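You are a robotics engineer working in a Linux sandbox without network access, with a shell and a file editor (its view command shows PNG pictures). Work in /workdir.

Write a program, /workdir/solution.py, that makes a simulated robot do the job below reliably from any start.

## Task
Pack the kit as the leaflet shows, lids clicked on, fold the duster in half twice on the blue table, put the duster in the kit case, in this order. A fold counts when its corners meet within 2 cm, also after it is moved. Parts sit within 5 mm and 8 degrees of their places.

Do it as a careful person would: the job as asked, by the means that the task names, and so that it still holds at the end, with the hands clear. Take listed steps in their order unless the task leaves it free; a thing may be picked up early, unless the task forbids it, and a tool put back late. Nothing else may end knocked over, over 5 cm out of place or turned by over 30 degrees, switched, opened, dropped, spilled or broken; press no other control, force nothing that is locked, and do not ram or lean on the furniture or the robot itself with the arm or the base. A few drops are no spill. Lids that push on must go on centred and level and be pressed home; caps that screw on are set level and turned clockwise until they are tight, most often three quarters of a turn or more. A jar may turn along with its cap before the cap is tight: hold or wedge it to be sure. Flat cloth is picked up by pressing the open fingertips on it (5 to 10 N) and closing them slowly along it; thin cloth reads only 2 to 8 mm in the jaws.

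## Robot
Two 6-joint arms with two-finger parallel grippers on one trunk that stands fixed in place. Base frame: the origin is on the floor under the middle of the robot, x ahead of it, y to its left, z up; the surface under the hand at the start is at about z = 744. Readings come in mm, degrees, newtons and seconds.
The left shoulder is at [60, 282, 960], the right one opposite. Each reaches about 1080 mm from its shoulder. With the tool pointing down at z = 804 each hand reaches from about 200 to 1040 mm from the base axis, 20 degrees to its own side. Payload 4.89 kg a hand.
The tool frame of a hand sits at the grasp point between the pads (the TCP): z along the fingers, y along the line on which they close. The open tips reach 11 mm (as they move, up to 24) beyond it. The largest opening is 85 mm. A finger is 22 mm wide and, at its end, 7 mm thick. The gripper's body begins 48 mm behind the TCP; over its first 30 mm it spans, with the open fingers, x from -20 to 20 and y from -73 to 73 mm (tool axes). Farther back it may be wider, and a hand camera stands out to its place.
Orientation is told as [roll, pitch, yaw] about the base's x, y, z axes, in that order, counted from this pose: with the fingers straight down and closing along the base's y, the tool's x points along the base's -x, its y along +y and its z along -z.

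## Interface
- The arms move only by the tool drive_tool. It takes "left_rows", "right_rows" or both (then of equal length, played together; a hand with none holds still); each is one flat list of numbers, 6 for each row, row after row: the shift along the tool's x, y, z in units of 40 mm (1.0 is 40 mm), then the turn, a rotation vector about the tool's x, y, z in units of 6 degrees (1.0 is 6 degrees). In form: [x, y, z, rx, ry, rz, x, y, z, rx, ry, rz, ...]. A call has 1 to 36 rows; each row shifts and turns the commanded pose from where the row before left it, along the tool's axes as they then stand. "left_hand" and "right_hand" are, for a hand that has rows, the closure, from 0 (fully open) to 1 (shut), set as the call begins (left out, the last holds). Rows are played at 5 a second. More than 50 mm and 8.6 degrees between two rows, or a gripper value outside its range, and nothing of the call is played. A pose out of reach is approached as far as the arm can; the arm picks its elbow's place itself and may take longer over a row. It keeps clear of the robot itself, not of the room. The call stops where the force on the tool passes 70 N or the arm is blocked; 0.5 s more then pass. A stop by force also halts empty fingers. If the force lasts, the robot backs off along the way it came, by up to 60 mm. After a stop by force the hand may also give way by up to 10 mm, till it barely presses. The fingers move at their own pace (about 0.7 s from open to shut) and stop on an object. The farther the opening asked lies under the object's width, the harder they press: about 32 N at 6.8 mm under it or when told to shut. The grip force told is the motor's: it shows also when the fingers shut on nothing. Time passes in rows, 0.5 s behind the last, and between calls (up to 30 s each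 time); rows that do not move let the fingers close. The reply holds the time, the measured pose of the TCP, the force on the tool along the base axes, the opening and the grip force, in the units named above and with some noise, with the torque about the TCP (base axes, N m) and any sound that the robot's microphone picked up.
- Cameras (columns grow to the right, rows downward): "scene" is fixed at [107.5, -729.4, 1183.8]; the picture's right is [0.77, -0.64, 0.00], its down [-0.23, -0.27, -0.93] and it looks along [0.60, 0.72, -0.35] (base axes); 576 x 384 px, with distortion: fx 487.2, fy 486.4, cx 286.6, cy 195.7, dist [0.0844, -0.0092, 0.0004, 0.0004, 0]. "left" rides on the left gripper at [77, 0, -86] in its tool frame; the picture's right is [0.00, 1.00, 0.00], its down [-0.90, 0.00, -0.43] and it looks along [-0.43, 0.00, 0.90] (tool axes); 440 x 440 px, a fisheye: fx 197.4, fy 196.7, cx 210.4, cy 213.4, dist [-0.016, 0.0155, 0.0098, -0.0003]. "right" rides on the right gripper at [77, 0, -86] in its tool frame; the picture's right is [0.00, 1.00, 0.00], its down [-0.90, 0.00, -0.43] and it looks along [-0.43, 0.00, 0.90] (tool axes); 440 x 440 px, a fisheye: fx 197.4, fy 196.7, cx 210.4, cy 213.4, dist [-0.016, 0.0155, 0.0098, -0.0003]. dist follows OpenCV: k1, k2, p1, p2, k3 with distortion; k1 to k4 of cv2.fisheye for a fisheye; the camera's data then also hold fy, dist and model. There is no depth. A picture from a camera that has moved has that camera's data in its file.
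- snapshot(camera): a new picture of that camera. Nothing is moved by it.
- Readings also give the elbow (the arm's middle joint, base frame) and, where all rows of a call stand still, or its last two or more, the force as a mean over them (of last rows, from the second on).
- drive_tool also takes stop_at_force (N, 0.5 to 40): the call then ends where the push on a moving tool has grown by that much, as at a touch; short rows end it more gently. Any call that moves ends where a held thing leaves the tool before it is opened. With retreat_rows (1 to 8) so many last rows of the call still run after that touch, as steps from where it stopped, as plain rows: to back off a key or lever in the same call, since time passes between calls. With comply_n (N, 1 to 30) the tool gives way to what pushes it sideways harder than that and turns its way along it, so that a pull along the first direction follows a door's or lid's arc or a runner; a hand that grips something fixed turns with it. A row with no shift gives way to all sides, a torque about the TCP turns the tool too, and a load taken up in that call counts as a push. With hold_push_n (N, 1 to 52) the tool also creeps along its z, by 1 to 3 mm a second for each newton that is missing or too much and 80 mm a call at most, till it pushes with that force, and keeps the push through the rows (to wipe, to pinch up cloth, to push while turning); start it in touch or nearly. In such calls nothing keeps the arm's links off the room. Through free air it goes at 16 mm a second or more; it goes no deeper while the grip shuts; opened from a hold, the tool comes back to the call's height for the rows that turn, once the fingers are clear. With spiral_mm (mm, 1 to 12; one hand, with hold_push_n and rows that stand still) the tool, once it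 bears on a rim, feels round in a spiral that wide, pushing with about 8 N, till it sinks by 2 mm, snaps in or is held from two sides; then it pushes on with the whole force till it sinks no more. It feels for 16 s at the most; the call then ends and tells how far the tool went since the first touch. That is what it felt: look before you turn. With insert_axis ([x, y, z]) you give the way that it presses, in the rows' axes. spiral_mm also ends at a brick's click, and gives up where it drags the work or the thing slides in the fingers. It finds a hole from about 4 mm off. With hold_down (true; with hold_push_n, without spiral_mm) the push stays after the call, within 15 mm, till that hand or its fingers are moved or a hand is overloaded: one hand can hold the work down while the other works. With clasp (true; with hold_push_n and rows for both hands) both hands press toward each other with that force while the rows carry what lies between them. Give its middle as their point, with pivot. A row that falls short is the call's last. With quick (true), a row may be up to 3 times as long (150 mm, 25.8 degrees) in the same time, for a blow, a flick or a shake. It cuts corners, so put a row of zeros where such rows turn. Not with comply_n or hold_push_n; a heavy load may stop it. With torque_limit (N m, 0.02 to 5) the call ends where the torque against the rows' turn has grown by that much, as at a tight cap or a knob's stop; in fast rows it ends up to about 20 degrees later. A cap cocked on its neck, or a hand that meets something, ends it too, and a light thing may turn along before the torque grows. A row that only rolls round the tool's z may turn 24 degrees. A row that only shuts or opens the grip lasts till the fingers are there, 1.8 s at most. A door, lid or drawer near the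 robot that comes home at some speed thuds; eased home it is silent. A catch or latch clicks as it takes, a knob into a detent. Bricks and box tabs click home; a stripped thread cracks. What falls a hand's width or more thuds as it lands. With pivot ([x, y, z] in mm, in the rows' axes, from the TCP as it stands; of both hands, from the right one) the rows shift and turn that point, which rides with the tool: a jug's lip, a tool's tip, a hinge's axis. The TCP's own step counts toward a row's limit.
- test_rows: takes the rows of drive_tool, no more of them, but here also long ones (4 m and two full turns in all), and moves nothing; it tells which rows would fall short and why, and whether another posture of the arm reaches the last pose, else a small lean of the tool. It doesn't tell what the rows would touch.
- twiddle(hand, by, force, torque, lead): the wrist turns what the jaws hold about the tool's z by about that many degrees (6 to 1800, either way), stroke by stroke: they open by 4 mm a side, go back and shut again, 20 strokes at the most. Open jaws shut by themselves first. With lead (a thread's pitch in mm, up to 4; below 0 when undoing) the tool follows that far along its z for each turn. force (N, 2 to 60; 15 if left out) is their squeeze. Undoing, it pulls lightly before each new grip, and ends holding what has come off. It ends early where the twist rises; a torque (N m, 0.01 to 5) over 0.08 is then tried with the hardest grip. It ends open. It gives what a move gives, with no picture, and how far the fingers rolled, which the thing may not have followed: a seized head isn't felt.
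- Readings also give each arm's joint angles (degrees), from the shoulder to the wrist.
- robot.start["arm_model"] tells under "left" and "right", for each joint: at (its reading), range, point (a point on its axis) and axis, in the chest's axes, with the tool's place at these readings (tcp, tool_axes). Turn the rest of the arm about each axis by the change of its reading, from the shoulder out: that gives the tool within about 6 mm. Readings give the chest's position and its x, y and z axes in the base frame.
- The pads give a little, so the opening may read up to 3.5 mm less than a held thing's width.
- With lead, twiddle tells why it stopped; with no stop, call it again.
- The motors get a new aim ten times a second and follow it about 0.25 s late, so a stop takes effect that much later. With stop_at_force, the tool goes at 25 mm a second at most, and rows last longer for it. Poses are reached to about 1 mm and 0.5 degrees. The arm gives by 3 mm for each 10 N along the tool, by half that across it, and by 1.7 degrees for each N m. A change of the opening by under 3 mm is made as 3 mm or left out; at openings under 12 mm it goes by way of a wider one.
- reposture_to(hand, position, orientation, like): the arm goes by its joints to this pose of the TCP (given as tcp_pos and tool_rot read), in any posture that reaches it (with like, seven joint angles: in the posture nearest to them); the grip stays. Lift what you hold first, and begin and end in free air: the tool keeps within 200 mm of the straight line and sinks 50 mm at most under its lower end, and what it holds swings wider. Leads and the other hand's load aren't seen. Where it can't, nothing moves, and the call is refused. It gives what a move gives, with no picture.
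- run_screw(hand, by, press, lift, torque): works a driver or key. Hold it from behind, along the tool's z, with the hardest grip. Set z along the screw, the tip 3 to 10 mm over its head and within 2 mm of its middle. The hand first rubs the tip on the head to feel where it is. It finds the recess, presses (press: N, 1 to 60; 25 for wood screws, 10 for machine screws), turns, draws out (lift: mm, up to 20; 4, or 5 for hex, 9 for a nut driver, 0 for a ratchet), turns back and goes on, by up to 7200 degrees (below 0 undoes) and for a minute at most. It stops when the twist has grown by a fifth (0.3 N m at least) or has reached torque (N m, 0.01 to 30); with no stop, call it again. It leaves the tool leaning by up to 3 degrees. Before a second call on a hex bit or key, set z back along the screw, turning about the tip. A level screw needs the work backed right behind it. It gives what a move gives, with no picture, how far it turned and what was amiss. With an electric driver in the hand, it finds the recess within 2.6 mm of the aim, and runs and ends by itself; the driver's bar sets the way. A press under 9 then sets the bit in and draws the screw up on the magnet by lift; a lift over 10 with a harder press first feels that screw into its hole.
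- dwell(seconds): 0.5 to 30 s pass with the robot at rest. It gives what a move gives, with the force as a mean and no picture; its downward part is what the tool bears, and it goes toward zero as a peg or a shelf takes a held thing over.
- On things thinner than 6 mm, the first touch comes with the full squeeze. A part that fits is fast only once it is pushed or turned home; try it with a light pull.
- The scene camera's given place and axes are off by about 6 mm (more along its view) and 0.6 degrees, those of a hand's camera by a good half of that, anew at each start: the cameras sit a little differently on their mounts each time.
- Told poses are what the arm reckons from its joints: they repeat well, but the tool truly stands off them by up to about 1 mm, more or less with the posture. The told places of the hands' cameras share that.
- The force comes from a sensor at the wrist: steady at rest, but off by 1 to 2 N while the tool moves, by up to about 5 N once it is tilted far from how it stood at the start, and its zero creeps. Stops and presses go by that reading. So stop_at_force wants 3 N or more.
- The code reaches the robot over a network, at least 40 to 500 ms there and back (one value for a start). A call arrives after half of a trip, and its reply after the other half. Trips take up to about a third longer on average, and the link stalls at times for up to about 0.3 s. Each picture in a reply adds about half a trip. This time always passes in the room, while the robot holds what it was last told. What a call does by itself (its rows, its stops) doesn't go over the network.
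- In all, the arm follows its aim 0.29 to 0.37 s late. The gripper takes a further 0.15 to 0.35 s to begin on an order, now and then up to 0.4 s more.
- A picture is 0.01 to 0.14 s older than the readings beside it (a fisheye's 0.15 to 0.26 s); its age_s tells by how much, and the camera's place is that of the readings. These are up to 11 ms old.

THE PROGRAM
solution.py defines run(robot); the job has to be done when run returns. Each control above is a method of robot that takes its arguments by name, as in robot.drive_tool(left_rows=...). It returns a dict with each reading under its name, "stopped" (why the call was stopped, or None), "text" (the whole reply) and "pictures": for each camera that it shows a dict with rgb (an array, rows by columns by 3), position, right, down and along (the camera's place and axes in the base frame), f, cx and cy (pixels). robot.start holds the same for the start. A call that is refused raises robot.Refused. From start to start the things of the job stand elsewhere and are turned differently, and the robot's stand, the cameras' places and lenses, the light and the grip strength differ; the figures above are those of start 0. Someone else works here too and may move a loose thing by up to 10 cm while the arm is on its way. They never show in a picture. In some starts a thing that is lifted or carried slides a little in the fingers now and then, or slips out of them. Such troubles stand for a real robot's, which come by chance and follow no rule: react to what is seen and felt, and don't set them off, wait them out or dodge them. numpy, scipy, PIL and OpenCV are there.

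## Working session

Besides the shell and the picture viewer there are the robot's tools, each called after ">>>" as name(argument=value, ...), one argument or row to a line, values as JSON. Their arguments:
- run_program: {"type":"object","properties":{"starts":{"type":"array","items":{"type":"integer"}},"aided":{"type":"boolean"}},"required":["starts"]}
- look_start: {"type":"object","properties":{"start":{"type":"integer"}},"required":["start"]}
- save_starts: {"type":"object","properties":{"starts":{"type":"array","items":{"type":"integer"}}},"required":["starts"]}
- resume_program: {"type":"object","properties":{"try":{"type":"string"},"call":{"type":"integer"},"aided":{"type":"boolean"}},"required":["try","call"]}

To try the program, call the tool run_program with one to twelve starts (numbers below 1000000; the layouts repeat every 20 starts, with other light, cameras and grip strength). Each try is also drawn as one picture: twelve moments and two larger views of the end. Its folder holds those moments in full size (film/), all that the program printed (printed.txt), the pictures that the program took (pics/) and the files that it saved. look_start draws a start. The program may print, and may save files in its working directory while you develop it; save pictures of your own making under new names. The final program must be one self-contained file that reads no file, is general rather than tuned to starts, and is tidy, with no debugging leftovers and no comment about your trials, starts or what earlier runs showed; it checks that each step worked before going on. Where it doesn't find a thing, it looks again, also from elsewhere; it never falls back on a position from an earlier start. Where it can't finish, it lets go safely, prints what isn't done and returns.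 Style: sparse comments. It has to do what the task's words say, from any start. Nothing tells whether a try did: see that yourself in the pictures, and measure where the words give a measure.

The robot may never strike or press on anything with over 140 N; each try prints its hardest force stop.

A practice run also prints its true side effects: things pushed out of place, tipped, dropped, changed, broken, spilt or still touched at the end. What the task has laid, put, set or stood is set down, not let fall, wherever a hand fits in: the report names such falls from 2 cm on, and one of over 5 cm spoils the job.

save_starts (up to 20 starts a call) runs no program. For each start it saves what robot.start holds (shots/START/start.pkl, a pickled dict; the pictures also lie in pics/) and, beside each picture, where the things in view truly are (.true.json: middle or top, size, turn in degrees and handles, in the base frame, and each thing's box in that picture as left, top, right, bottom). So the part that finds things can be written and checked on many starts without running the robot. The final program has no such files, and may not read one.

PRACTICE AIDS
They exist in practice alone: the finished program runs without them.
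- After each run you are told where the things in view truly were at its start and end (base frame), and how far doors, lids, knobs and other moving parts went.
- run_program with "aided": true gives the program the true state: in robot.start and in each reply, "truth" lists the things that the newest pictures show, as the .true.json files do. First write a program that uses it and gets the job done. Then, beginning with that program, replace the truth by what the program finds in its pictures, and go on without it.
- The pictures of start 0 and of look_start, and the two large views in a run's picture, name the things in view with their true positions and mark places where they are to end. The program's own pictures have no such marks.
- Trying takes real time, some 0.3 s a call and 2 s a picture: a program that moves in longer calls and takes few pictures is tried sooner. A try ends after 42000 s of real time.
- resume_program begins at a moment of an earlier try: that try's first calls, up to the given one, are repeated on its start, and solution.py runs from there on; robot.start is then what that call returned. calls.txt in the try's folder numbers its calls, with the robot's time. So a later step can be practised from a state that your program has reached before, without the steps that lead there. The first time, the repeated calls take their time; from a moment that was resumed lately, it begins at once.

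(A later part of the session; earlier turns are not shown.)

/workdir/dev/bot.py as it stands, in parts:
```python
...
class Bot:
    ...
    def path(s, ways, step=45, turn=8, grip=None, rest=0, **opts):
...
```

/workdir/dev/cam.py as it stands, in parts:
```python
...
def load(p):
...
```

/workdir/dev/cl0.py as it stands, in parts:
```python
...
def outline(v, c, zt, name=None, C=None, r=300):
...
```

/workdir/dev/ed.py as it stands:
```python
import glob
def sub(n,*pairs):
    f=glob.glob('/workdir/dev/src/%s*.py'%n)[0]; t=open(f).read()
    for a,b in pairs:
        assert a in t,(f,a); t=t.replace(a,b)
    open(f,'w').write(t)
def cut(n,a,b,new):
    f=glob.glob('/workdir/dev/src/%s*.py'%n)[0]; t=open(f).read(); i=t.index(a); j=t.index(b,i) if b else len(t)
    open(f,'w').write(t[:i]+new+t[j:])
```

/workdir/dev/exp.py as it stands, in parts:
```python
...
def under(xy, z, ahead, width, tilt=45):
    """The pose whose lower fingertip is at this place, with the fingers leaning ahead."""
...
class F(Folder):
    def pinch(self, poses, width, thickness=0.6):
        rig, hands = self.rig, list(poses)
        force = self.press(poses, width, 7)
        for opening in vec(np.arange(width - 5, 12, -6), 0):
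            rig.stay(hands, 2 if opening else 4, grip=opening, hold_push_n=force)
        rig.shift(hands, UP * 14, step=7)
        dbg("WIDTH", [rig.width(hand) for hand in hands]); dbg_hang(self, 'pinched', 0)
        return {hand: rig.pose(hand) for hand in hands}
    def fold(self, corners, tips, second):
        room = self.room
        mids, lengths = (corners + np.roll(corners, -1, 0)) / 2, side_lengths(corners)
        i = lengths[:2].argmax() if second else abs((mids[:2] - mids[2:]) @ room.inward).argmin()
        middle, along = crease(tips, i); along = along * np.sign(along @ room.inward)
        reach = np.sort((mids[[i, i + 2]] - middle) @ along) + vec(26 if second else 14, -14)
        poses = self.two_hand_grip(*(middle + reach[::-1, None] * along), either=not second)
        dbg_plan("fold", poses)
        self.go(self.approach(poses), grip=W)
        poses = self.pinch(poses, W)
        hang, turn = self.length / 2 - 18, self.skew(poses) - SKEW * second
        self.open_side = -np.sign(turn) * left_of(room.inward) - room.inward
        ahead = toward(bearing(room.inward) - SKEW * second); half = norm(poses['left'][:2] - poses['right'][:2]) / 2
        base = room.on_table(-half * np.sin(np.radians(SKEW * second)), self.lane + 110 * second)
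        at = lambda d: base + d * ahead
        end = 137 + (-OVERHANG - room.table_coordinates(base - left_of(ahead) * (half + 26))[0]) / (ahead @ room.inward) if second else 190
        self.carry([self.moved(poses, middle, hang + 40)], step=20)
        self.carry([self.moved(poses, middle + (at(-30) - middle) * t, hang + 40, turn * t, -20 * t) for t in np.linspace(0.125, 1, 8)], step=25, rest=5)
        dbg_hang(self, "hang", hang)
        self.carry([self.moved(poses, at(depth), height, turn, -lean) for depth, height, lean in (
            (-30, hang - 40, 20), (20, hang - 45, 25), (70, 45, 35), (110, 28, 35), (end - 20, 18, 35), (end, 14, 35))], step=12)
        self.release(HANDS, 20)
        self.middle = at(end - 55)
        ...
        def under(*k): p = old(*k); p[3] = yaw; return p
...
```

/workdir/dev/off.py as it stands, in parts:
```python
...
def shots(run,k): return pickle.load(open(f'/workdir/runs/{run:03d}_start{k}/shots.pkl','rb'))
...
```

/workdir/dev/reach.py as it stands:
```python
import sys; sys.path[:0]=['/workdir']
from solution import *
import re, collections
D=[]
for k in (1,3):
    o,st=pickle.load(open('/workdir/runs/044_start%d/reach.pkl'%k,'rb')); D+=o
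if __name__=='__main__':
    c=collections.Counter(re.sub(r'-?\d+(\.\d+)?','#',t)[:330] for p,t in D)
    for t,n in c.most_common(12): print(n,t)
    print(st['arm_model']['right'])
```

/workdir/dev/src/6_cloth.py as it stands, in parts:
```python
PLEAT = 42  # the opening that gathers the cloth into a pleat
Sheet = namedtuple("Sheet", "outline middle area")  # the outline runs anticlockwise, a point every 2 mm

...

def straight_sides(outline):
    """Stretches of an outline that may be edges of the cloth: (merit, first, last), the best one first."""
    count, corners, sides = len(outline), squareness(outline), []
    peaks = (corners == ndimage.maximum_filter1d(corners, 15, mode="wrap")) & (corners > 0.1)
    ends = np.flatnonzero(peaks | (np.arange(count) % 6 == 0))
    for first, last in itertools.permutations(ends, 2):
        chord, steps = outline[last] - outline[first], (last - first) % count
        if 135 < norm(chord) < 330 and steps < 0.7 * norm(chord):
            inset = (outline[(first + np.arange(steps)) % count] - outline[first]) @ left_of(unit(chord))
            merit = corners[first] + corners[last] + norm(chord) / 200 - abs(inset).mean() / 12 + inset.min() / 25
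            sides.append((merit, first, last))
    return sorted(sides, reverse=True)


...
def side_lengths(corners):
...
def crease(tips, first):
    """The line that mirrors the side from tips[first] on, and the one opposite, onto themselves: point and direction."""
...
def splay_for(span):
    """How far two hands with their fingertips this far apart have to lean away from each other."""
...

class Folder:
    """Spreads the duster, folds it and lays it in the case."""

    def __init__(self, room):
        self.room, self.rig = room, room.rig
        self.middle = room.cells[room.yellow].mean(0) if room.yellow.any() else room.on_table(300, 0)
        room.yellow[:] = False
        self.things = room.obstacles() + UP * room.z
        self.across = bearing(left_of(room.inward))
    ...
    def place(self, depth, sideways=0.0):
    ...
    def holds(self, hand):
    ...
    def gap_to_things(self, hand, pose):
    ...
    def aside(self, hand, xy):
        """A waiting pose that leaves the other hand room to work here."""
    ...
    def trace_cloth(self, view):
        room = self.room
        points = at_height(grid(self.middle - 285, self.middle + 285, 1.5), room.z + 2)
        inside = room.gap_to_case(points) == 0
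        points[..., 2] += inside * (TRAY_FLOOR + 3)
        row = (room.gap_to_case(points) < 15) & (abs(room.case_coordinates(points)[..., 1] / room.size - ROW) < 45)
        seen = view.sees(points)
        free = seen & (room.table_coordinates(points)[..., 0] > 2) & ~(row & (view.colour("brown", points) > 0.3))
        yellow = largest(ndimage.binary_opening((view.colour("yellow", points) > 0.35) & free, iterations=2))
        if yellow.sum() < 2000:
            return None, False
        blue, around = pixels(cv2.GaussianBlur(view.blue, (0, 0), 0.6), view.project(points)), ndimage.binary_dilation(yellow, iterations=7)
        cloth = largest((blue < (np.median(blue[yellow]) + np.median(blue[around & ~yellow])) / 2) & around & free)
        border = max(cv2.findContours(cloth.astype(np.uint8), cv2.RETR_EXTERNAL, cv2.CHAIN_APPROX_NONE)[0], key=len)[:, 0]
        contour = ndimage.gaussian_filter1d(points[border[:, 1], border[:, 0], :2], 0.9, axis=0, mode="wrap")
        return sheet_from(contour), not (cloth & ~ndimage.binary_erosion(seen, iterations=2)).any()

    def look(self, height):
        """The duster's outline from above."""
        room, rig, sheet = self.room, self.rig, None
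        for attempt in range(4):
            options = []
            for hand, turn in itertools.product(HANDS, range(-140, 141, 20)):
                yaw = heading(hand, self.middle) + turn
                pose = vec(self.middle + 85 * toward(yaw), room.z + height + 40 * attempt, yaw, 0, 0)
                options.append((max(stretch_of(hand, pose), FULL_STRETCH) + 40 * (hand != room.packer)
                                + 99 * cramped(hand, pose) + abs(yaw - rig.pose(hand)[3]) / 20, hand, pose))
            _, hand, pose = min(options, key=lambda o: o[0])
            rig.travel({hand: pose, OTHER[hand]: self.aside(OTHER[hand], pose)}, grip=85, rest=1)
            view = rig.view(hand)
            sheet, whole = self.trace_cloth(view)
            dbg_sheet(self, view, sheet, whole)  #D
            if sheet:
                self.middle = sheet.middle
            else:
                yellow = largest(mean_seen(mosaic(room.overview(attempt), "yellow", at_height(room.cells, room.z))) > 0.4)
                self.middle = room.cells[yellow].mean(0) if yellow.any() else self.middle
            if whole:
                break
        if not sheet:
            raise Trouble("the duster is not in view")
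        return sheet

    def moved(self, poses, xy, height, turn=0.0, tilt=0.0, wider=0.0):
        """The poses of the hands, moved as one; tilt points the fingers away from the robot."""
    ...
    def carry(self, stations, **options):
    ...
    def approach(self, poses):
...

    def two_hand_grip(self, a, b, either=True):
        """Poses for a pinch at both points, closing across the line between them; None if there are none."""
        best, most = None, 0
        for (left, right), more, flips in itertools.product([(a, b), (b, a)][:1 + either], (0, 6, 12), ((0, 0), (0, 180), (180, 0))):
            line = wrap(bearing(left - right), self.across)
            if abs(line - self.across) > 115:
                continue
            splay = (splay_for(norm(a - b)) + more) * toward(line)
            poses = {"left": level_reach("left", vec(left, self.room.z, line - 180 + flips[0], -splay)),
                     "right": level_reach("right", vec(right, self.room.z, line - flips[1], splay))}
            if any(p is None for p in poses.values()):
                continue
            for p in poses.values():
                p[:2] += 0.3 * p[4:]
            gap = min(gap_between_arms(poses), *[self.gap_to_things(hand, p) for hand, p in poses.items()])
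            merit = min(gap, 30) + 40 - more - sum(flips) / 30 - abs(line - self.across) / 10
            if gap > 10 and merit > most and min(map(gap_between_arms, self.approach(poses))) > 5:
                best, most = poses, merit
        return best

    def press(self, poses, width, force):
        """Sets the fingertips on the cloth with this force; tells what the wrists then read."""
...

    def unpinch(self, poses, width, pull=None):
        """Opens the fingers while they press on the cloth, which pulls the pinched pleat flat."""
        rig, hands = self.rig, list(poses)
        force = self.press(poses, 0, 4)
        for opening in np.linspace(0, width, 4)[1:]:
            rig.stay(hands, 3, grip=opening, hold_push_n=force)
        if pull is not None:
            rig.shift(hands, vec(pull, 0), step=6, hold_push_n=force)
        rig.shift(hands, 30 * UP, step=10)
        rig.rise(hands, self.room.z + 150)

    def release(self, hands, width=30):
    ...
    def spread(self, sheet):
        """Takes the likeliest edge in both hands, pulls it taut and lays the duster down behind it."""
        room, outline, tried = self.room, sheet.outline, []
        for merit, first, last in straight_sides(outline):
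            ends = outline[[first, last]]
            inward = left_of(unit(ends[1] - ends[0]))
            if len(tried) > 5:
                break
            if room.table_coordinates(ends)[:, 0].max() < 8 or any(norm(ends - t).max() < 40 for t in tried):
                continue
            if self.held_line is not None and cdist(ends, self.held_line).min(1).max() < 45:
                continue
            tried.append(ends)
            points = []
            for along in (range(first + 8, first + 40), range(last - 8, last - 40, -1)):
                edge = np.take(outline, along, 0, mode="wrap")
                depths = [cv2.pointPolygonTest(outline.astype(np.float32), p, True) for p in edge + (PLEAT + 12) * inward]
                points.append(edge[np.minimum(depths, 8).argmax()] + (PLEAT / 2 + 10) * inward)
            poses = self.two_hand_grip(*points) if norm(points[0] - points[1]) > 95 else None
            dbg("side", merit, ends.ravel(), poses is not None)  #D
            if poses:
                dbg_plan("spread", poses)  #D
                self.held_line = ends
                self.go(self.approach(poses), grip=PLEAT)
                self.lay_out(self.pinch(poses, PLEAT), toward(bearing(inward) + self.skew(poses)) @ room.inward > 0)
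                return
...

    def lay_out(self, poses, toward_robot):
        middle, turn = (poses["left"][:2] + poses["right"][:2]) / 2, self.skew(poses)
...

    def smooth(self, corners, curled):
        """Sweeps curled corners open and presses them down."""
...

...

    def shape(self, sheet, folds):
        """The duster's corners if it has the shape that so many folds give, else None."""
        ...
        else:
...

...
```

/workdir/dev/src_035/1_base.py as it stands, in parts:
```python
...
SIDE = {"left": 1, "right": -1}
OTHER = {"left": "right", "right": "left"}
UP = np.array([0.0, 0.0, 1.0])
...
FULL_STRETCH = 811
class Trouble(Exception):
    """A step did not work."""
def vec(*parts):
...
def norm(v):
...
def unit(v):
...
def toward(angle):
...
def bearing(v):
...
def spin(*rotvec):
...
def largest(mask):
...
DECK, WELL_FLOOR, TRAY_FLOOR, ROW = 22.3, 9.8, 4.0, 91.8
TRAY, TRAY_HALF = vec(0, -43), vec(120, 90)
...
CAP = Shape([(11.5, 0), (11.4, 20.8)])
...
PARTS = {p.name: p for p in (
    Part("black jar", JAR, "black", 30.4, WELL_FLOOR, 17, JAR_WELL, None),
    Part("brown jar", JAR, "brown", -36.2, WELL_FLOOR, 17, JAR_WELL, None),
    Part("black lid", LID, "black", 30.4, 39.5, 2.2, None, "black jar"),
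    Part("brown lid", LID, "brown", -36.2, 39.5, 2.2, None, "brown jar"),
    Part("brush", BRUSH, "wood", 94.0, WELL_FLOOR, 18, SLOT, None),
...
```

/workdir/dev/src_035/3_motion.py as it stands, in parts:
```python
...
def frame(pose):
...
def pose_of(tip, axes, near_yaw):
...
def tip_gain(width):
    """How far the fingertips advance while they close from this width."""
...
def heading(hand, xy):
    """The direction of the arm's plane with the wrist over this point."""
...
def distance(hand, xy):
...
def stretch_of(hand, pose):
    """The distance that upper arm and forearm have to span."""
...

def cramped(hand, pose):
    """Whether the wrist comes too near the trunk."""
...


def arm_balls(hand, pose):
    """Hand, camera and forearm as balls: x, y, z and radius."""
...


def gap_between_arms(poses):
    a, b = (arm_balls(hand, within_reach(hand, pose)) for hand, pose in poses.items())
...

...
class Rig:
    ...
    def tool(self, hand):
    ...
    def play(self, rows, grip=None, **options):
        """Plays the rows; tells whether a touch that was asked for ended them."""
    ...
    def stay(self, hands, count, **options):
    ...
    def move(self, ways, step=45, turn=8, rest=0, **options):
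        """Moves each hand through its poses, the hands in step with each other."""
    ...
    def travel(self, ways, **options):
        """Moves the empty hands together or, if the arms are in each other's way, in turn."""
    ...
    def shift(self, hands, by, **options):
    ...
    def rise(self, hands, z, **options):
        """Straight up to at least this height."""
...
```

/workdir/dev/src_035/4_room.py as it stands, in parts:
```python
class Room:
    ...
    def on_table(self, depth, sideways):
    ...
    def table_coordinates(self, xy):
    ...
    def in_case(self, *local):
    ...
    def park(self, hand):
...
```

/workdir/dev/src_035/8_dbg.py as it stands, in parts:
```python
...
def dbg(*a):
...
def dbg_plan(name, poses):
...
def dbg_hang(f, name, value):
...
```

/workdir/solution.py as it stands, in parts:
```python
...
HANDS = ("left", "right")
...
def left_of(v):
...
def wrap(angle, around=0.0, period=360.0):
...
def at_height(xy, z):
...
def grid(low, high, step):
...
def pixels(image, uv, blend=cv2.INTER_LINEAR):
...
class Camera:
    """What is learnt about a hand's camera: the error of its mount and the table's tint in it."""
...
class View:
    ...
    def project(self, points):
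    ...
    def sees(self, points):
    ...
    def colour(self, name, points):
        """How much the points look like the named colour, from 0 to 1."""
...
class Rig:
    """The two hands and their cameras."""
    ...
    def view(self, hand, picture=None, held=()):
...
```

```bash
cd /workdir && cat > /tmp/r.py <<'E'
import sys; sys.path[:0]=['/workdir/dev']
from reach import *
P=np.array([p for p,t in D]); L=np.array([0 if 'every' in t else 1 if 'body' in t else 2 if 'other arm' in t else 3 for p,t in D])
B=np.array([arm_balls('right',p) for p in P]); st=np.array([stretch_of('right',p) for p in P]); cl=np.arange(len(P))%2==1
def box(B,lo,hi): return norm(np.maximum(np.maximum(lo-B[...,:3],B[...,:3]-hi),0))-B[...,3]
g=box(B,vec(-40,-520,740),vec(160,520,797))
print('nonclasp: stretch bins')
for a in range(0,300,20):
    m=~cl&(st>=a)&(st<a+20); print(a,np.bincount(L[m],minlength=4))
print('clasp: beam gap bins (hand, wrist)')
for nm,gg in (('all',g.min(1)),('hand',g[:,:9].min(1)),('wrist',g[:,9:].min(1))):
  print(nm)
  for a in range(-60,100,10):
    m=cl&(gg>=a)&(gg<a+10)&(st>220)&(L!=2)
    if m.any(): print(' ',a,np.bincount(L[m],minlength=2),end='')
  print()
for a in range(0,300,20):
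    m=cl&(st>=a)&(st<a+20)&(g.min(1)>25); print(a,np.bincount(L[m],minlength=4))
go=(norm(B[...,:2]-vec(60,420))-B[...,3]).min(1); gs=(norm(B[...,:3]-vec(150,315,960))-B[...,3]).min(1)
for a in range(0,200,10):
    m=cl&(gs>=a)&(gs<a+10)&(L!=1); print(' ',a,np.bincount(L[m],minlength=3)[[0,2]],end='')
E
python3 /tmp/r.py
```

```text
nonclasp: stretch bins
0 [0 0 0 0]
20 [0 0 0 0]
40 [0 0 0 0]
60 [0 0 0 0]
80 [0 1 0 0]
100 [0 3 0 0]
120 [0 3 0 0]
140 [1 3 0 0]
160 [3 1 0 0]
180 [8 3 0 0]
200 [12  4  0  0]
220 [9 1 0 0]
240 [20  1  0  0]
260 [20  4  0  0]
280 [31  2  0  0]
clasp: beam gap bins (hand, wrist)
all
  -40 [ 0 43]  -30 [ 0 50]  -20 [ 0 25  0  1]  -10 [ 6 29]  0 [47 15]  10 [37  0  0  1]  20 [41  0  0  1]  30 [29  0]  40 [43  0]  50 [38  0]  60 [38  0  0  1]  70 [18  0]  80 [15  0]  90 [13  0]
hand
  -40 [ 0 43]  -30 [ 0 50]  -20 [ 0 23  0  1]  -10 [ 6 17]  0 [29 15]  10 [20  2  0  1]  20 [25  0  0  1]  30 [17  0]  40 [23  3]  50 [26  0]  60 [33  7  0  1]  70 [28  1]  80 [22  0]  90 [31  1]
wrist
  -20 [0 4]  -10 [ 0 19]  0 [21  8]  10 [24  6]  20 [23  9]  30 [26 12]  40 [37 12]  50 [34 20]  60 [37 26]  70 [31 13  0  2]  80 [29 15]  90 [25  6  0  1]
0 [0 0 0 0]
20 [0 0 0 0]
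40 [0 0 0 0]
60 [0 0 0 0]
80 [0 1 0 0]
100 [0 1 0 0]
120 [0 0 0 0]
140 [0 2 0 0]
160 [5 0 0 0]
180 [3 0 0 0]
200 [10  0  0  0]
220 [9 0 0 0]
240 [12  0  0  0]
260 [14  0  0  0]
280 [15  0  0  0]
  0 [ 0 16]  10 [ 0 10]  20 [ 0 13]  30 [ 0 11]  40 [0 9]  50 [ 3 11]  60 [3 8]  70 [7 0]  80 [10  2]  90 [10  0]  100 [9 0]  110 [10  0]  120 [8 0]  130 [10  0]  140 [12  0]  150 [16  0]  160 [16  0]  170 [14  0]  180 [18  0]  190 [8 0]
```

```bash
cd /workdir && cat > /tmp/r.py <<'E'
import sys; sys.path[:0]=['/workdir/dev']
from reach import *
P=np.array([p for p,t in D]); L=np.array([0 if 'every' in t else 1 if 'body' in t else 2 if 'other arm' in t else 3 for p,t in D])
def feats(p):
    B=arm_balls('right',p)
    return (norm(np.maximum(abs(B[:,:3]-(60,0,700))-(100,520,97),0))-B[:,3]).min(), (norm(B[:11,:2]-(60,-420))-B[:11,3]).min(), stretch_of('right',p), (norm(B[:,:3]-(150,315,960))-B[:,3]).min()
Fs=np.array([feats(p) for p in P])
for p,f,(q,t) in zip(P,Fs,D):
    if 'body' in t and f[0]>10 and f[2]>160: print(p.round(),f.round(),re.search(r'row [\d, ]+',t)[0],re.search(r'by \d+ mm',t)[0])
print(np.sort(Fs[L==0,1])[:20].round())
for x in (205,290,360):
  for tilt in (45,38,30):
    print(x,tilt)
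    for az in (-70,-45,-20,20,45,70):
        row=[]
        for y in range(-100,251,50):
            f=feats(under(vec(x,y)-8*toward(az),744-16,toward(az),76,tilt)); row.append(int(min(f[0]-10,f[2]-175,f[3]-70)))
        if max(row)>-12: print('   ',az,row)
E
python3 /tmp/r.py
```

```text
Traceback (most recent call last):
  File "/tmp/r.py", line 9, in <module>
    if 'body' in t and f[0]>10 and f[2]>160: print(p.round(),f.round(),re.search(r'row [\d, ]+',t)[0],re.search(r'by \d+ mm',t)[0])
                                                                                                      ~~~~~~~~~~~~~~~~~~~~~~~~~^^^
TypeError: 'NoneType' object is not subscriptable
```

```bash
cd /workdir && sed -i "s/r'by \\\\d+ mm'/r'by [\\\\d.]+ mm'/" /tmp/r.py && python3 /tmp/r.py
```

```text
[255. -11. 743. 160.  15.  42.] [ 17. 143. 176. 366.] row 6  by 4.0 mm
[ 182. -374.  978.   90.    8.  -12.] [182.  68. 266. 576.] row 6  by 29.0 mm
[ 195. -299.  960.   65.  -16.    6.] [168. 101. 298. 589.] row 6  by 16.0 mm
[ 205. -257.  945.  115.    3.   20.] [151.  77. 253. 563.] row 6  by 41.0 mm
[ 198. -151.  774.  115.   -6.    4.] [ 15. 156. 190. 435.] row 6  by 16.0 mm
[ 241. -350.  934.   90.  -12.   16.] [157. 108. 276. 661.] row 6  by 31.0 mm
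[303. -50. 742. 148.  23.  36.] [ 21. 139. 168. 406.] row 6  by 5.0 mm
[ 198. -313.  982.   90.    7.    1.] [187.  78. 278. 602.] row 6  by 25.0 mm
[ 194. -334.  930.   90.  -17.   18.] [139.  93. 264. 642.] row 6  by 69.0 mm
[ 187. -216.  898.  115.   -2.   12.] [104.  83. 207. 512.] row 6  by 8.0 mm
[206. 124. 772.  90.  -3.   2.] [ 21. 404. 451. 164.] row 6  by 11.0 mm
[ 207. -222.  770.  115.   -6.   -8.] [ 25. 152. 186. 452.] row 6  by 9.0 mm
[ 184. -342.  873.    0.    2.   -9.] [ 80.  74. 170. 570.] row 6  by 55.0 mm
[ 203. -357.  926.   65.    7.   -8.] [132.  67. 214. 578.] row 6  by 46.0 mm
[ 180. -377.  945.   90.  -31.   10.] [147. 110. 295. 682.] row 6  by 66.0 mm
[ 249. -364.  910.   90.    9.   -1.] [133.  75. 201. 591.] row 6  by 39.0 mm
[ 192. -298.  772.   65.  -27.  -10.] [ 16. 145. 205. 532.] row 6  by 6.0 mm
[ 206. -300.  876.   90.   -5.   11.] [ 89.  76. 194. 593.] row 6  by 49.0 mm
[ 79.  79.  81.  86.  86.  88.  88.  90.  90.  91.  93.  93.  94.  95.  96. 101. 102. 103. 104. 112.]
205 45
205 38
205 30
    -70 [-11, -11, -11, -11, -11, -58, -101, -91]
    70 [-52, -11, -11, -11, -11, -11, -11, -11]
290 45
    -70 [10, 10, 10, 10, -22, -41, -55, -62]
    -45 [9, 9, 9, 9, -24, -69, -95, -89]
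    -20 [21, 21, 21, 21, 21, -17, -64, -101]
    20 [1, 4, 6, 8, 10, 12, 13, -6]
    45 [-22, -1, -1, -1, 0, 0, 0, 0]
    70 [-43, 5, 7, 5, 5, 5, 6, 7]
290 38
    -70 [17, 17, 17, 17, -1, -29, -35, -53]
    -45 [19, 19, 19, 19, -3, -48, -81, -75]
    -20 [29, 29, 29, 29, 29, -10, -60, -106]
    20 [14, 29, 29, 29, 29, 29, 29, -17]
    45 [-16, 25, 24, 25, 25, 25, 26, 26]
    70 [-28, 19, 33, 32, 31, 32, 33, 34]
290 30
    -70 [23, 23, 23, 23, 23, -4, -23, -32]
    -45 [30, 30, 30, 30, 27, -15, -50, -61]
    -20 [40, 40, 40, 40, 40, 6, -39, -77]
    20 [25, 40, 40, 40, 40, 40, 26, -20]
    45 [2, 50, 52, 52, 52, 52, 52, 23]
    70 [-2, 43, 60, 59, 59, 60, 61, 62]
360 45
    -70 [72, 72, 72, 62, 38, 16, -3, -5]
    -45 [70, 70, 70, 49, 10, -19, -31, -59]
    -20 [35, 41, 47, 52, 41, -4, -43, -67]
    20 [0, 1, 2, 4, 6, 8, 10, 5]
    45 [3, 3, 4, 6, 8, 10, 12, 14]
    70 [10, 37, 37, 40, 42, 45, 48, 51]
360 38
    -70 [78, 78, 78, 78, 55, 37, 13, 1]
    -45 [80, 80, 80, 73, 34, 3, -14, -35]
    -20 [55, 61, 66, 70, 57, 14, -22, -45]
    20 [26, 27, 30, 32, 34, 37, 39, 8]
    45 [26, 32, 33, 35, 37, 39, 41, 43]
    70 [26, 61, 61, 62, 65, 67, 69, 72]
360 30
    -70 [84, 84, 84, 84, 80, 57, 36, 16]
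    -45 [92, 92, 92, 92, 67, 35, 13, -5]
    -20 [78, 83, 88, 92, 82, 42, 8, -12]
    20 [56, 58, 61, 64, 67, 69, 58, 21]
    45 [47, 63, 65, 67, 69, 72, 74, 64]
    70 [50, 86, 87, 88, 90, 92, 94, 96]
```

```bash
cd /workdir
cat > /tmp/f.py <<'E'
import sys,glob; sys.path[:0]=['/workdir','/workdir/dev']
from solution import *
for d in sorted(glob.glob('/workdir/runs/035_*')+glob.glob('/workdir/runs/024_start3[2-9]')):
    SH=pickle.load(open(d+'/shots.pkl','rb')); ok=[s for s in SH if 'room' in s]
    if not ok: continue
    st=ok[-1]['room']; rig=Rig.__new__(Rig); rig.cameras={h:Camera() for h in HANDS}
    for h in HANDS: rig.cameras[h].error,rig.cameras[h].tint=st['errors'][h],st['tints'][h]
    out=[]
    for s in SH[6:8]:
        rig.now=s['now']; v=rig.view(s['hand'],s['pic']); t=s['T']['blue table_top']; n=toward(wrap(t['yaw'],0,90)); fr=vec(t['top'][:2])-n*t['size'][1]/2
        G=grid((-50,-300),(-8,300),3); P=at_height(fr+G[...,:1]*n+G[...,1:]*left_of(n),t['top'][2]); P=P[v.sees(P)]
        Q=at_height(grid((-60,-60),(60,60),3)+s['T']['duster']['centre'][:2],t['top'][2]+15); Q=Q[(v.colour('yellow',Q)>.5)&v.sees(Q)]
        b=cv2.GaussianBlur(v.blue,(0,0),.6)
        if len(P) and len(Q): out.append('floor %s y%.2f cloth %s'%(np.percentile(pixels(b,v.project(P)),[2,25,50,90]).round(),v.colour('yellow',P).mean(),np.percentile(pixels(b,v.project(Q)),[50,90]).round()))
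    print(d[-2:],*out)
E
python3 /tmp/f.py
```

```text
32 floor [-58. -48. -44. -20.] y0.00 cloth [-133. -104.] floor [-54. -43. -35. -21.] y0.00 cloth [-119.  -84.]
33 floor [-56. -43. -38.   7.] y0.07 cloth [-103.  -79.] floor [-57. -36. -29.   7.] y0.05 cloth [-101.  -68.]
34 floor [-59. -52. -47.  -8.] y0.00 cloth [-122. -101.] floor [-62. -44. -39.  -3.] y0.01 cloth [-113.  -88.]
35 floor [-38. -29. -23.  12.] y0.00 cloth [-90. -69.] floor [-45. -28. -23.  13.] y0.00 cloth [-96. -48.]
36 floor [-52. -40. -35.   1.] y0.00 cloth [-125.  -95.] floor [-55. -39. -34.  -2.] y0.01 cloth [-129.  -88.]
37 floor [-62. -47. -41. -14.] y0.01 cloth [-122.  -86.] floor [-63. -42. -30. -10.] y0.00 cloth [-108.  -85.]
38 floor [-59. -45. -40. -15.] y0.00 cloth [-149.  -91.] floor [-63. -44. -33.  -9.] y0.00 cloth [-151. -114.]
39 floor [-48. -37. -32.   3.] y0.00 cloth [-103.  -75.] floor [-51. -35. -31.   5.] y0.00 cloth [-104.  -80.]
60 floor [-43. -34. -29.   6.] y0.02 cloth [-81. -66.] floor [-51. -36. -30.   2.] y0.01 cloth [-92. -74.]
62 floor [-69. -51. -45.  -2.] y0.00 cloth [-109.  -84.] floor [-68. -46. -40.  -1.] y0.01 cloth [-113.  -87.]
63 floor [-30. -24. -19.  17.] y0.00 cloth [-87. -66.] floor [-41. -27. -22.  14.] y0.00 cloth [-109.  -64.]
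64 floor [-61. -48. -45. -28.] y0.00 cloth [-93. -76.] floor [-63. -48. -40. -26.] y0.00 cloth [-96. -75.]
65 floor [-73. -59. -54. -15.] y0.10 cloth [-141. -117.] floor [-63. -47. -39. -11.] y0.00 cloth [-108.  -83.]
66 floor [-60. -51. -48. -18.] y0.00 cloth [-131. -112.] floor [-44. -29. -24.   1.] y0.00 cloth [-116.  -75.]
67 floor [-76. -59. -52.  -5.] y0.24 cloth [-93. -77.] floor [-76. -54. -48.  -8.] y0.18 cloth [-93. -76.]
68 floor [-66. -53. -46. -26.] y0.00 cloth [-88. -73.] floor [-66. -49. -40. -24.] y0.04 cloth [-92. -70.]
69 floor [-58. -48. -42. -25.] y0.00 cloth [-115.  -90.] floor [-61. -44. -40. -25.] y0.00 cloth [-116.  -89.]
70 floor [-71. -59. -54. -41.] y0.08 cloth [-122.  -96.] floor [-63. -50. -43. -32.] y0.03 cloth [-106.  -83.]
71 floor [-59. -46. -41. -25.] y0.00 cloth [-101.  -80.] floor [-57. -44. -35. -26.] y0.00 cloth [-96. -79.]
81 floor [-40. -36. -33.   0.] y0.00 cloth [-124.  -91.] floor [-33. -30. -28.   1.] y0.00 cloth [-121.  -87.]
```

```bash
cd /workdir && python3 - <<'E'
import re,glob,numpy as np
for d in sorted(glob.glob('runs/035_start*')):
    out=[]
    for l in open(d+'/log.txt'):
        if l.startswith('PLAN spread'):
            a=[np.array(x.split(),float) for x in re.findall(r'\[(.*?)\]',l)]; s0=np.linalg.norm(a[0][:2]-a[1][:2])
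        if l.startswith('HANG span'): out.append('%d>%d'%(s0,float(l.split()[2])))
    print(d[-2:],*out)
E
grep -h "^SHAPE 0" runs/035_start*/log.txt | awk '{print}' | python3 -c "
import sys,re,numpy as np
for l in sys.stdin:
    a=[np.array(x.split(),float) for x in re.findall(r'\[(.*?)\]',l)]
    if a[0].min()>255 and a[1].min()>.55: print(a[0].round(),a[1].min(),a[2].round())
"; grep -h ^SHAPE runs/04[12]*/log.txt
```

```text
60 149>206 227>254 258>264
62 185>220 190>217 182>191 221>232 259>267
63 143>174 233>275 250>263 105>112 236>250 221>246 136>142 246>293
64 204>248 193>199 259>265 222>235 106>122 116>134 109>129 151>171 113>129
65 108>127 206>261 105>265 159>167 98>100
66 160>217 252>268 257>267 130>136 116>120 213>225 175>186 256>267
67 108>143 138>140 197>203 236>260 230>247 94>100 204>223 246>252 192>198
68 206>252 107>113 239>265
69 152>159 250>268 110>109 104>111
70 168>189 242>285 239>251
71 180>214 237>263
81
[282. 292. 293. 287.] 0.87 [ 6.  4.  6. 29.]
[287. 290. 291. 291.] 0.93 [5. 4. 4. 7.]
[291. 263. 293. 262.] 0.77 [ 5.  5. 13.  1.]
[293. 293. 292. 294.] 1.01 [6. 4. 3. 3.]
[295. 296. 290. 293.] 1.0 [3. 3. 5. 5.]
[295. 279. 287. 300.] 0.74 [ 3.  1.  2. 52.]
[269. 297. 265. 291.] 0.8 [23.  2.  1.  4.]
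[290. 271. 291. 259.] 0.77 [ 3. 39.  6.  0.]
[295. 284. 286. 298.] 0.92 [ 2. 11.  5.  9.]
[296. 290. 284. 295.] 0.95 [2. 6. 7. 7.]
[287. 291. 295. 286.] 0.82 [ 1.  4.  3. 33.]
[288. 295. 293. 284.] 0.73 [ 0.  5.  3. 42.]
[265. 282. 290. 295.] 0.71 [ 4.  4. 28.  3.]
[258. 296. 279. 288.] 0.67 [31.  1. 10.  5.]
[293. 294. 293. 292.] 0.99 [2. 5. 2. 6.]
[294. 292. 293. 294.] 0.97 [2. 3. 8. 4.]
[294. 291. 295. 295.] 0.9 [ 4. 17.  6.  4.]
[293. 293. 293. 296.] 0.93 [ 4. 12.  7.  4.]
[294. 295. 290. 289.] 1.01 [2. 4. 4. 5.]
[294. 290. 293. 286.] 0.99 [3. 3. 7. 5.]
[294. 293. 294. 295.] 1.0 [5. 2. 3. 2.]
```

```bash
cd /workdir/dev && python3 - <<'E'
from ed import *
cut('3','def cramped(','def arm_balls','')
sub('3',('def gap_between_arms(','''def elbow_room(hand, pose):
    """The room to spare from the trunk, the arm's own base and the other shoulder; below 0 there is too little."""
    centres, radii = np.hsplit(arm_balls(hand, pose), [3])
    gaps = [norm(np.maximum(abs(centres - (60, 0, 700)) - (100, 520, 97), 0)) - 15,
            norm(centres - (150, -315 * SIDE[hand], 960)) - 70, distance(hand, centres[:11]) - 112]
    return min(stretch_of(hand, pose) - 195, *[(gap - radii[:len(gap), 0]).min() for gap in gaps])


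def gap_between_arms('''))
sub('6',('99 * cramped(hand, pose)','99 * (elbow_room(hand, pose) < 0)'),
 ('PLEAT = 42  # the opening that gathers the cloth into a pleat\n','''PLEAT, CREASE = 42, 38  # openings that gather the cloth, to spread it and to fold it
OVERHANG = 30  # of the folded duster's corner over the table's edge, where a finger gets under it
'''),
 ('class Folder:','''def under(hand, xy, z, ahead, width, tilt=40.0, roll=0.0):
    """The pose whose lower fingertip is at this place, with the fingers leaning ahead."""
    cos, sin = toward(tilt)
    tip = vec(xy, z) + vec(sin * ahead, -cos) * tip_gain(width) + vec(cos * ahead, sin) * width / 2
    pose = vec(tip, wrap(bearing(ahead) - 90 * SIDE[hand], heading(hand, xy)), tilt * ahead)
    return pose_of(tip, frame(pose)[1] @ spin(0, roll, 0), pose[3])


class Folder:'''))
cut('6','        free = seen & (room.table','        border = max(','''        depth = room.table_coordinates(points)[..., 0]
        free = seen & (depth > -60) & ~(row & (view.colour("brown", points) > 0.3))
        yellow = largest(ndimage.binary_opening((view.colour("yellow", points) > 0.35) & free & (depth > 2), iterations=2))
        if yellow.sum() < 2000:
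            return None, False
        blue = pixels(cv2.GaussianBlur(view.blue, (0, 0), 0.6), view.project(points))
        around, beyond = ndimage.binary_dilation(yellow, iterations=7) & (depth > 2), free & (depth <= 2)
        cloth = around & free & (2 * blue < np.median(blue[yellow]) + np.median(blue[around & ~yellow]))
        if beyond.any():
            cloth |= beyond & (2 * blue < np.median(blue[yellow]) + np.quantile(blue[beyond], 0.3))
        cloth = ndimage.binary_propagation(yellow & cloth, mask=ndimage.binary_opening(cloth))
''')
cut('6','    def pinch(self','    def unpinch(','''    def pinch(self, poses, width, slowly=False):
        """Presses the open fingertips on the cloth and closes them along it; slowly, they take two layers alike."""
        rig, hands = self.rig, list(poses)
        force = self.press(poses, width, 7)
        for opening in range(width - 5, 12, -6) if slowly else ():
            rig.stay(hands, 2, grip=opening, hold_push_n=force)
        rig.stay(hands, 5, grip=0, hold_push_n=force)
        rig.shift(hands, UP * 14, step=7)
        dbg("WIDTH", [rig.width(hand) for hand in hands])  #D
        if not all(self.holds(hand) for hand in hands):
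            self.unpinch(poses, width)
            raise Trouble("the fingers missed the duster")
        return {hand: rig.pose(hand) for hand in hands}

''')
sub('6',('''        for merit, first, last in straight_sides(outline):
            ends = outline[[first, last]]
            inward = left_of(unit(ends[1] - ends[0]))
            if len(tried) > 5:
                break
            if room.table_coordinates(ends)[:, 0].max() < 8 or any(''','''        for merit, first, last in straight_sides(outline, room.inward):
            ends = outline[[first, last]]
            inward = left_of(unit(ends[1] - ends[0]))
            if len(tried) > 9:
                break
            if any('''),
('''            poses = self.two_hand_grip(*points) if norm(points[0] - points[1]) > 95 else None
''','''            usable = norm(points[0] - points[1]) > 95 and room.table_coordinates(np.array(points))[:, 0].min() > 28
            poses = self.two_hand_grip(*points) if usable else None
'''),
('def straight_sides(outline):','def straight_sides(outline, away):'),
('(merit, first, last), the best one first."""','(merit, first, last), the best one first.\n\n    Those that face the robot count less, as the cloth cannot be drawn over the table\'s edge by them."""'),
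('            sides.append((merit, first, last))','            sides.append((merit - 0.6 * (left_of(unit(chord)) @ away > 0.42), first, last))'),
)
cut('6','    def two_hand_grip(','            splay =','''    def two_hand_grip(self, left, right):
        """Poses for a pinch at both points, closing across the line between them; None if there are none."""
        line, best, most = wrap(bearing(left - right), self.across), None, 0
        if abs(line - self.across) > 115:
            return None
        for more, flips in itertools.product((0, 6, 12), ((0, 0), (0, 180), (180, 0))):
''')
sub('6',('splay_for(norm(a - b))','splay_for(norm(left - right))'),
('''            gap = min(gap_between_arms(poses), *[self.gap_to_things(hand, p) for hand, p in poses.items()])
            merit = min(gap, 30) + 40 - more - sum(flips) / 30 - abs(line - self.across) / 10
''','''            gap = min(gap_between_arms(poses), *[min(self.gap_to_things(*item), elbow_room(*item) + 15) for item in poses.items()])
            merit = min(gap, 30) + 20 - more - sum(flips) / 30
'''),
('poses = self.two_hand_grip(*points) if usable else None','poses = usable and (self.two_hand_grip(*points[::-1]) or self.two_hand_grip(*points))'),
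('poses is not None)  #D','bool(poses))  #D'))
cut('6','    def lay_out(','    def smooth(','''    def leaning(self, poses, xy, height, turn, lean):
        """The hands at a station, their fingers pointing back at the robot, more so where the arms need the room."""
        options = [self.moved(poses, xy, height, turn, -tilt) for tilt in range(lean, 41, 5)]
        return max(options, key=lambda option: min(0, *[elbow_room(*item) for item in option.items()]))

    def shake(self):
        steps = np.diff(vec(0, [40, -40] * 4, 25, -15, np.zeros(4)))[:, None] * vec(self.room.inward, 0) / 40
        self.rig.play({hand: np.c_[steps @ self.rig.tool(hand)[1], 0 * steps] for hand in HANDS}, quick=True)

    def lay_out(self, poses, toward_robot):
        """Pulls the held edge taut and lays the duster down behind it, over the table's edge if that is the way."""
        middle, turn = (poses["left"][:2] + poses["right"][:2]) / 2, self.skew(poses)
        self.carry([self.moved(poses, middle + (self.place(190) - middle) * t, 80 + 250 * t ** 0.5, turn * t)
                    for t in np.linspace(0, 1, 6)], step=30)
        poses = {hand: vec(self.rig.pose(hand)[:3], wrap(self.across, poses[hand][3] + turn, 180), 0, 0) for hand in HANDS}
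        span = norm(poses["left"][:2] - poses["right"][:2])
        if span < 252:
            self.carry([self.moved(poses, self.place(190), 330, wider=260 - span)], step=3, stop_at_force=3.5)
            span = norm(self.rig.pose("left")[:2] - self.rig.pose("right")[:2]) - 6
        for hand, pose in poses.items():
            outward = SIDE[hand] * toward(self.across)
            pose[:2], pose[4:] = outward * span / 2, -outward * splay_for(span)
        self.carry([self.moved(poses, self.place(190), 360)])
        self.shake()
        dbg_hang(self, "span", span * (1 - 2 * toward_robot))  #D
        if toward_robot:
            end, way = 70, [self.moved(poses, self.place(depth), height)
                            for depth, height in ((370, 330), (370, 280), (300, 230), (100, 42), (70, 18))]
        else:
            end, way = 310, [self.leaning(poses, self.room.on_table(depth, self.lane), height, 0, 0)
                             for depth, height in ((-35, 350), (-35, 120), (50, 60), (160, 30), (self.margin + 310, 18))]
        self.carry(way[:1], step=25, rest=4)
        self.carry(way[1:], step=20)
        onward = -1 if toward_robot else 1
        self.unpinch(self.moved(poses, self.place(end), 0), PLEAT, 24 * onward * self.room.inward)
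        self.held_line = np.linspace(self.place(end + 50 * onward, -170), self.place(end + 50 * onward, 170), 30)
        self.middle = self.place(190)

''')
cut('6','    def fold(self','    def shape(','''    def fold(self, poses, skew, end):
        """Pinches the middle line so that the halves hang together, and draws them onto the table over its edge."""
        room = self.room
        if not poses:
            raise Trouble("the middle of the duster is out of reach")
        dbg_plan("fold", poses)  #D
        self.go(self.approach(poses), grip=CREASE)
        poses = self.pinch(poses, CREASE, slowly=True)
        middle = (poses["left"][:2] + poses["right"][:2]) / 2
        hang, turn, ahead = self.length / 2 - 18, self.skew(poses) + skew, toward(bearing(room.inward) + skew)
        inmost = room.table_coordinates(end)[0] + norm(poses["left"][:2] - middle) * abs(toward(skew)[1])
        edge = end - ahead * inmost / toward(skew)[0]
        self.carry([self.moved(poses, middle, hang + 40)], step=20)
        self.carry([self.leaning(poses, middle + (edge - 30 * ahead - middle) * t, hang + 40, turn * t, int(20 * t))
                    for t in np.linspace(0.125, 1, 8)], step=25, rest=5)
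        dbg_hang(self, "hang", hang)  #D
        self.carry([self.leaning(poses, base + along * ahead, height, turn, lean) for base, along, height, lean in (
            (edge, -30, hang - 40, 20), (edge, 20, hang - 45, 25), (edge, 70, 45, 35), (edge, 105, 28, 35),
            (end, -40, 18, 35), (end, -20, 14, 35))], step=12)
        self.release(HANDS, 20)
        self.middle, self.held_line = end - ahead * self.length / 4, None

    def middle_line(self, corners, side):
        """Where the fold that halves this side and the opposite one meets them."""
        mids = (corners + np.roll(corners, -1, 0))[[side, side + 2]] / 2
        middle, along = crease(corners, side)
        return middle + ((mids - middle) @ along)[:, None] * along

    def fold_once(self, corners):
        self.length = side_lengths(corners).mean()
        ends = max((self.middle_line(corners, side)[::order] for side in (0, 1) for order in (1, -1)),
                   key=lambda line: (line[0] - line[1]) @ toward(self.across))
        self.fold(self.two_hand_grip(*(ends + 14 * unit(ends[::-1] - ends))), 0, self.place(190))

    def plan_overhang(self):
        """Where the packing hand has room at the table's edge: the place, the duster's skew and the hand's."""
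        room, hand, options = self.room, self.room.packer, []
        for sideways, (skew, askew) in itertools.product(range(-60, 141, 20), ((28, 0), (10, 45))):
            corner = room.on_table(-OVERHANG, self.lane - SIDE[hand] * sideways)
            ahead = toward(bearing(room.inward) - SIDE[hand] * (45 - skew + askew))
            spare = min(elbow_room(hand, pose) for pose in self.way_under(self.bite(corner, ahead, askew), ahead))
            options.append((min(spare + 10 * (askew == 0), 20) - askew / 4 - abs(sideways) / 50, corner, SIDE[hand] * skew, askew))
        return max(options, key=lambda o: o[0])[1:]

    def fold_twice(self, corners):
        """The packing hand takes the open edge, so that the four corners come to lie on its side."""
        room, side = self.room, SIDE[self.room.packer]
        near, far = sorted(self.middle_line(corners, side_lengths(corners)[:2].argmax()), key=lambda p: p @ room.inward)
        points = [near + 26 * unit(far - near), far + 14 * unit(near - far)]
        corner, skew, _ = self.plan_overhang()
        ahead = toward(bearing(room.inward) + skew)
        end = corner + ahead * (self.length / 2 + OVERHANG + 22) - side * left_of(ahead) * (self.length / 4 + 6)
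        self.fold(self.two_hand_grip(*points[::side]), skew, end)

    def slide(self, corners, by):
        """Pushes the folded duster by its far side toward the table's edge."""
        room, rig, hand = self.room, self.rig, self.room.packer
        a, b = max(zip(corners, np.roll(corners, -1, 0)), key=lambda ends: sum(ends) @ room.inward)
        way = left_of(unit(b - a))
        xy = (a + b) / 2 - 21 * way
        pose = vec(xy, room.z - tip_gain(85), wrap(bearing(way), heading(hand, xy), 180), 0, 0)
        rig.travel({hand: pose + vec(0, 0, 110, 0, 0, 0), OTHER[hand]: self.aside(OTHER[hand], xy)}, grip=85)
        rig.move({hand: pose + vec(0, 0, 10, 0, 0, 0)}, step=25, rest=2)
        rig.shift([hand], -20 * UP, step=2, stop_at_force=3)
        rig.shift([hand], UP * (1 + 0.3 * np.clip(rig.force(hand)[2], 0, 8)))
        rig.shift([hand], vec(way * (10 - by / (way @ room.inward)), 0), step=4)
        rig.shift([hand], vec(-10 * way, 4))
        rig.rise([hand], room.z + 100)
        self.middle = corners.mean(0) + way * by / 2

    def bite(self, corner, ahead, askew):
        """Where the lower fingertip goes under the overhanging corner, clear of the table."""
        room = self.room
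        tip = corner + 24 * ahead + SIDE[room.packer] * left_of(ahead) * askew / 4
        return tip - room.inward * max(room.table_coordinates(tip)[0] + 11 * abs(ahead @ left_of(room.inward)) + 5, 0)

    def way_under(self, tip, ahead):
        return [under(self.room.packer, tip - back * ahead, self.room.z + height, ahead, 76)
                for back, height in ((40, 90), (40, -26), (12, -26), (0, 4))]

    def clasp(self, tip, ahead):
        """Takes the four corners by their faces; the lower finger stays where it is while the other one closes."""
        room, rig, hand = self.room, self.rig, self.room.packer
        way = self.way_under(tip, ahead)
        room.park(OTHER[hand])
        rig.move({hand: [way[0] + vec(60 * room.inward, 30, 0, 0, 0), way[0]]}, grip=76)
        rig.move({hand: way[1]}, step=15)
        rig.move({hand: way[2:]}, step=6)
        for width in (62, 49, 36, 24, 12, 0):
            rig.move({hand: under(hand, tip, room.z + 4, ahead, width)}, step=5, grip=width)
        rig.stay([hand], 1, grip=0)
        dbg("WIDTH", [rig.width(hand)]); dbg_hang(self, "clasped", 0)  #D
        if not self.holds(hand):
            raise Trouble("the fingers missed the duster")

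    def way_into_tray(self, askew, hang):
        """Poses that lay the duster, held by a corner, square into the tray, and those that let go of it."""
        room, hand, options = self.room, self.room.packer, []
        tray, floor = room.in_case(TRAY), room.z + TRAY_FLOOR
        for turn, tilt in itertools.product((45, 135, 225, 315), (30, 20, 10)):
            ahead = toward(room.case[2] + turn)
            xy = tray - (hang - self.length / 2.83) * ahead
            way = np.array([under(hand, xy + along * ahead, floor + height, ahead, width, tilt * share, askew / 1.5)
                            for along, height, width, share in (
                (hang + 5, hang + 5, 0, 0), (hang - 50, hang - 25, 0, 0.5), (50, 85, 0, 1), (15, 45, 0, 1), (4, 20, 0, 1),
                (4, 20, 14, 1), (4, 20, 28, 1), (4, 20, 40, 1), (-38, 75 - tilt, 40, 1))])
            way[:, 3] = wrap(way[:, 3], way[4, 3])
            options.append((min(self.gap_to_things(hand, way[4] + vec(0, 0, 15, 0, 0, 0)), 15) + tilt / 3
                            + min(min(elbow_room(hand, p), FULL_STRETCH - stretch_of(hand, p), 0,
                                      150 - abs(p[3] - heading(hand, p))) for p in way), way))
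        return max(options, key=lambda o: o[0])[1]

    def stow(self, corners):
        """Carries the folded duster by its four corners, so that these stay together, and lays it in the tray."""
        room, rig, hand = self.room, self.rig, self.room.packer
        corner, askew = self.open_corner(corners), self.plan_overhang()[2]
        ahead = toward(bearing(corners.mean(0) - corner) - SIDE[hand] * askew)
        tip, hang = self.bite(corner, ahead, askew), self.length / 1.414 - 20
        dbg_plan("stow", {hand: vec(tip, 0, bearing(ahead) + 90)})  #D
        self.clasp(tip, ahead)
        way = self.way_into_tray(askew, hang)
        top = hang + room.z + (PARTS["cap"].seat + CAP.height) * room.size + 25
        self.carry([{hand: under(hand, tip + along * unit(corners.mean(0) - corner), z, ahead, 0, tilt, askew * share)}
                    for along, z, tilt, share in ((8, room.z + 50, 32, 0), (30, room.z + 130, 10, 0.3),
                                                  (90, room.z + 210, 0, 0.6), (160, top, 0, 0.67))], step=20)
        dbg_hang(self, "up", hang)  #D
        self.carry([{hand: vec(way[0, :2], top, way[0, 3:])}], step=25, turn=6, rest=4)
        self.carry([{hand: pose} for pose in way[:5]], step=12)
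        dbg_hang(self, "laid", hang)  #D
        for pose, width in zip(way[5:], (14, 28, 40, 40)):
            rig.move({hand: pose}, step=6, grip=width)
        rig.rise([hand], room.z + 170)
        self.middle, self.held_line = room.in_case(TRAY), None

    def open_corner(self, corners):
        return corners[(corners @ (SIDE[self.room.packer] * left_of(self.room.inward) - self.room.inward)).argmax()]

''')
E
grep -n "as was asked" src/3_motion.py; grep -h "left the tool" /workdir/runs/03[5-9]*/log.txt | grep -v TROUBLE | cut -c1-200 | head -12
```

```text
121:                if "as was asked" not in self.now["text"] and "spiral_mm" not in options:
    642.8 l [537.5, 1.1, 779.0] [0.1, -16.4, -175.9] F[-0.6, -0.4, 0.9] w0.0 r [414.2, -7.9, 777.0] [0.6, -16.3, 3.9] F[0.1, 0.6, -0.6] w2.0 stopped in row 3 (left hand): the held thing left the tool;
    767.4 stop_at_f=4.00 l [729.1, 290.8, 1093.1] [-0.3, -0.4, 96.6] F[0.2, -0.3, -0.1] w2.9 r [764.5, -13.1, 1092.9] [-0.3, 0.0, 96.5] F[-0.4, 1.9, 1.2] w0.0 stopped in row 7 (right hand): the held t
    779.6 stop_at_f=4.00 l [721.3, 77.2, 1085.8] [0.0, -15.2, -83.7] F[1.5, -0.7, 0.6] w0.0 r [735.8, -68.3, 1085.8] [-0.1, -15.3, 96.6] F[-0.9, 0.6, -0.3] w6.0 stopped in row 4 (left hand): the held 
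    270.5 l [750.7, 325.3, 794.4] [0.3, 0.0, 52.0] F[-0.1, 0.4, -0.5] w21.1 stopped in row 5 (left hand): the held thing left the tool; the commanded pose is now the measured one
    347.3 r [573.4, 134.5, 813.0] [-0.1, 0.1, 19.4] F[-0.2, 0.3, -0.3] w21.1 stopped in row 8 (right hand): the held thing left the tool; the commanded pose is now the measured one
    107.9 r [863.9, -241.2, 822.9] [0.1, 0.2, -36.1] F[-0.2, -0.1, -0.2] w37.3 stopped in row 16 (right hand): the held thing left the tool; the commanded pose is now the measured one
    62.1 l [785.3, 209.1, 811.6] [0.1, -0.1, 5.7] F[-0.5, 0.4, -0.2] w35.5 stopped in row 11 (left hand): the held thing left the tool; the commanded pose is now the measured one
    151.1 r [743.1, 22.0, 818.9] [0.1, 0.2, 45.8] F[0.5, 0.3, 0.9] w35.1 stopped in row 9 (right hand): the held thing left the tool; the commanded pose is now the measured one
    654.5 r [505.0, -1.6, 779.2] [-0.1, 0.1, 3.7] F[0.5, 0.5, -0.1] w30.4 stopped in row 4 (right hand): the held thing left the tool; the commanded pose is now the measured one
    659.6 r [504.9, -2.2, 842.5] [0.0, -0.1, 3.6] F[0.7, 0.5, -0.2] w55.6 stopped in row 3 (right hand): the held thing left the tool; the commanded pose is now the measured one
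    802.3 r [527.8, 0.6, 842.1] [0.0, -0.1, 3.9] F[0.1, 0.0, -0.3] w55.6 stopped in row 3 (right hand): the held thing left the tool; the commanded pose is now the measured one
    866.7 r [534.8, 2.5, 840.9] [0.3, -16.0, 3.5] F[0.6, 0.6, -0.9] w55.6 stopped in row 3 (right hand): the held thing left the tool; the commanded pose is now the measured one
```

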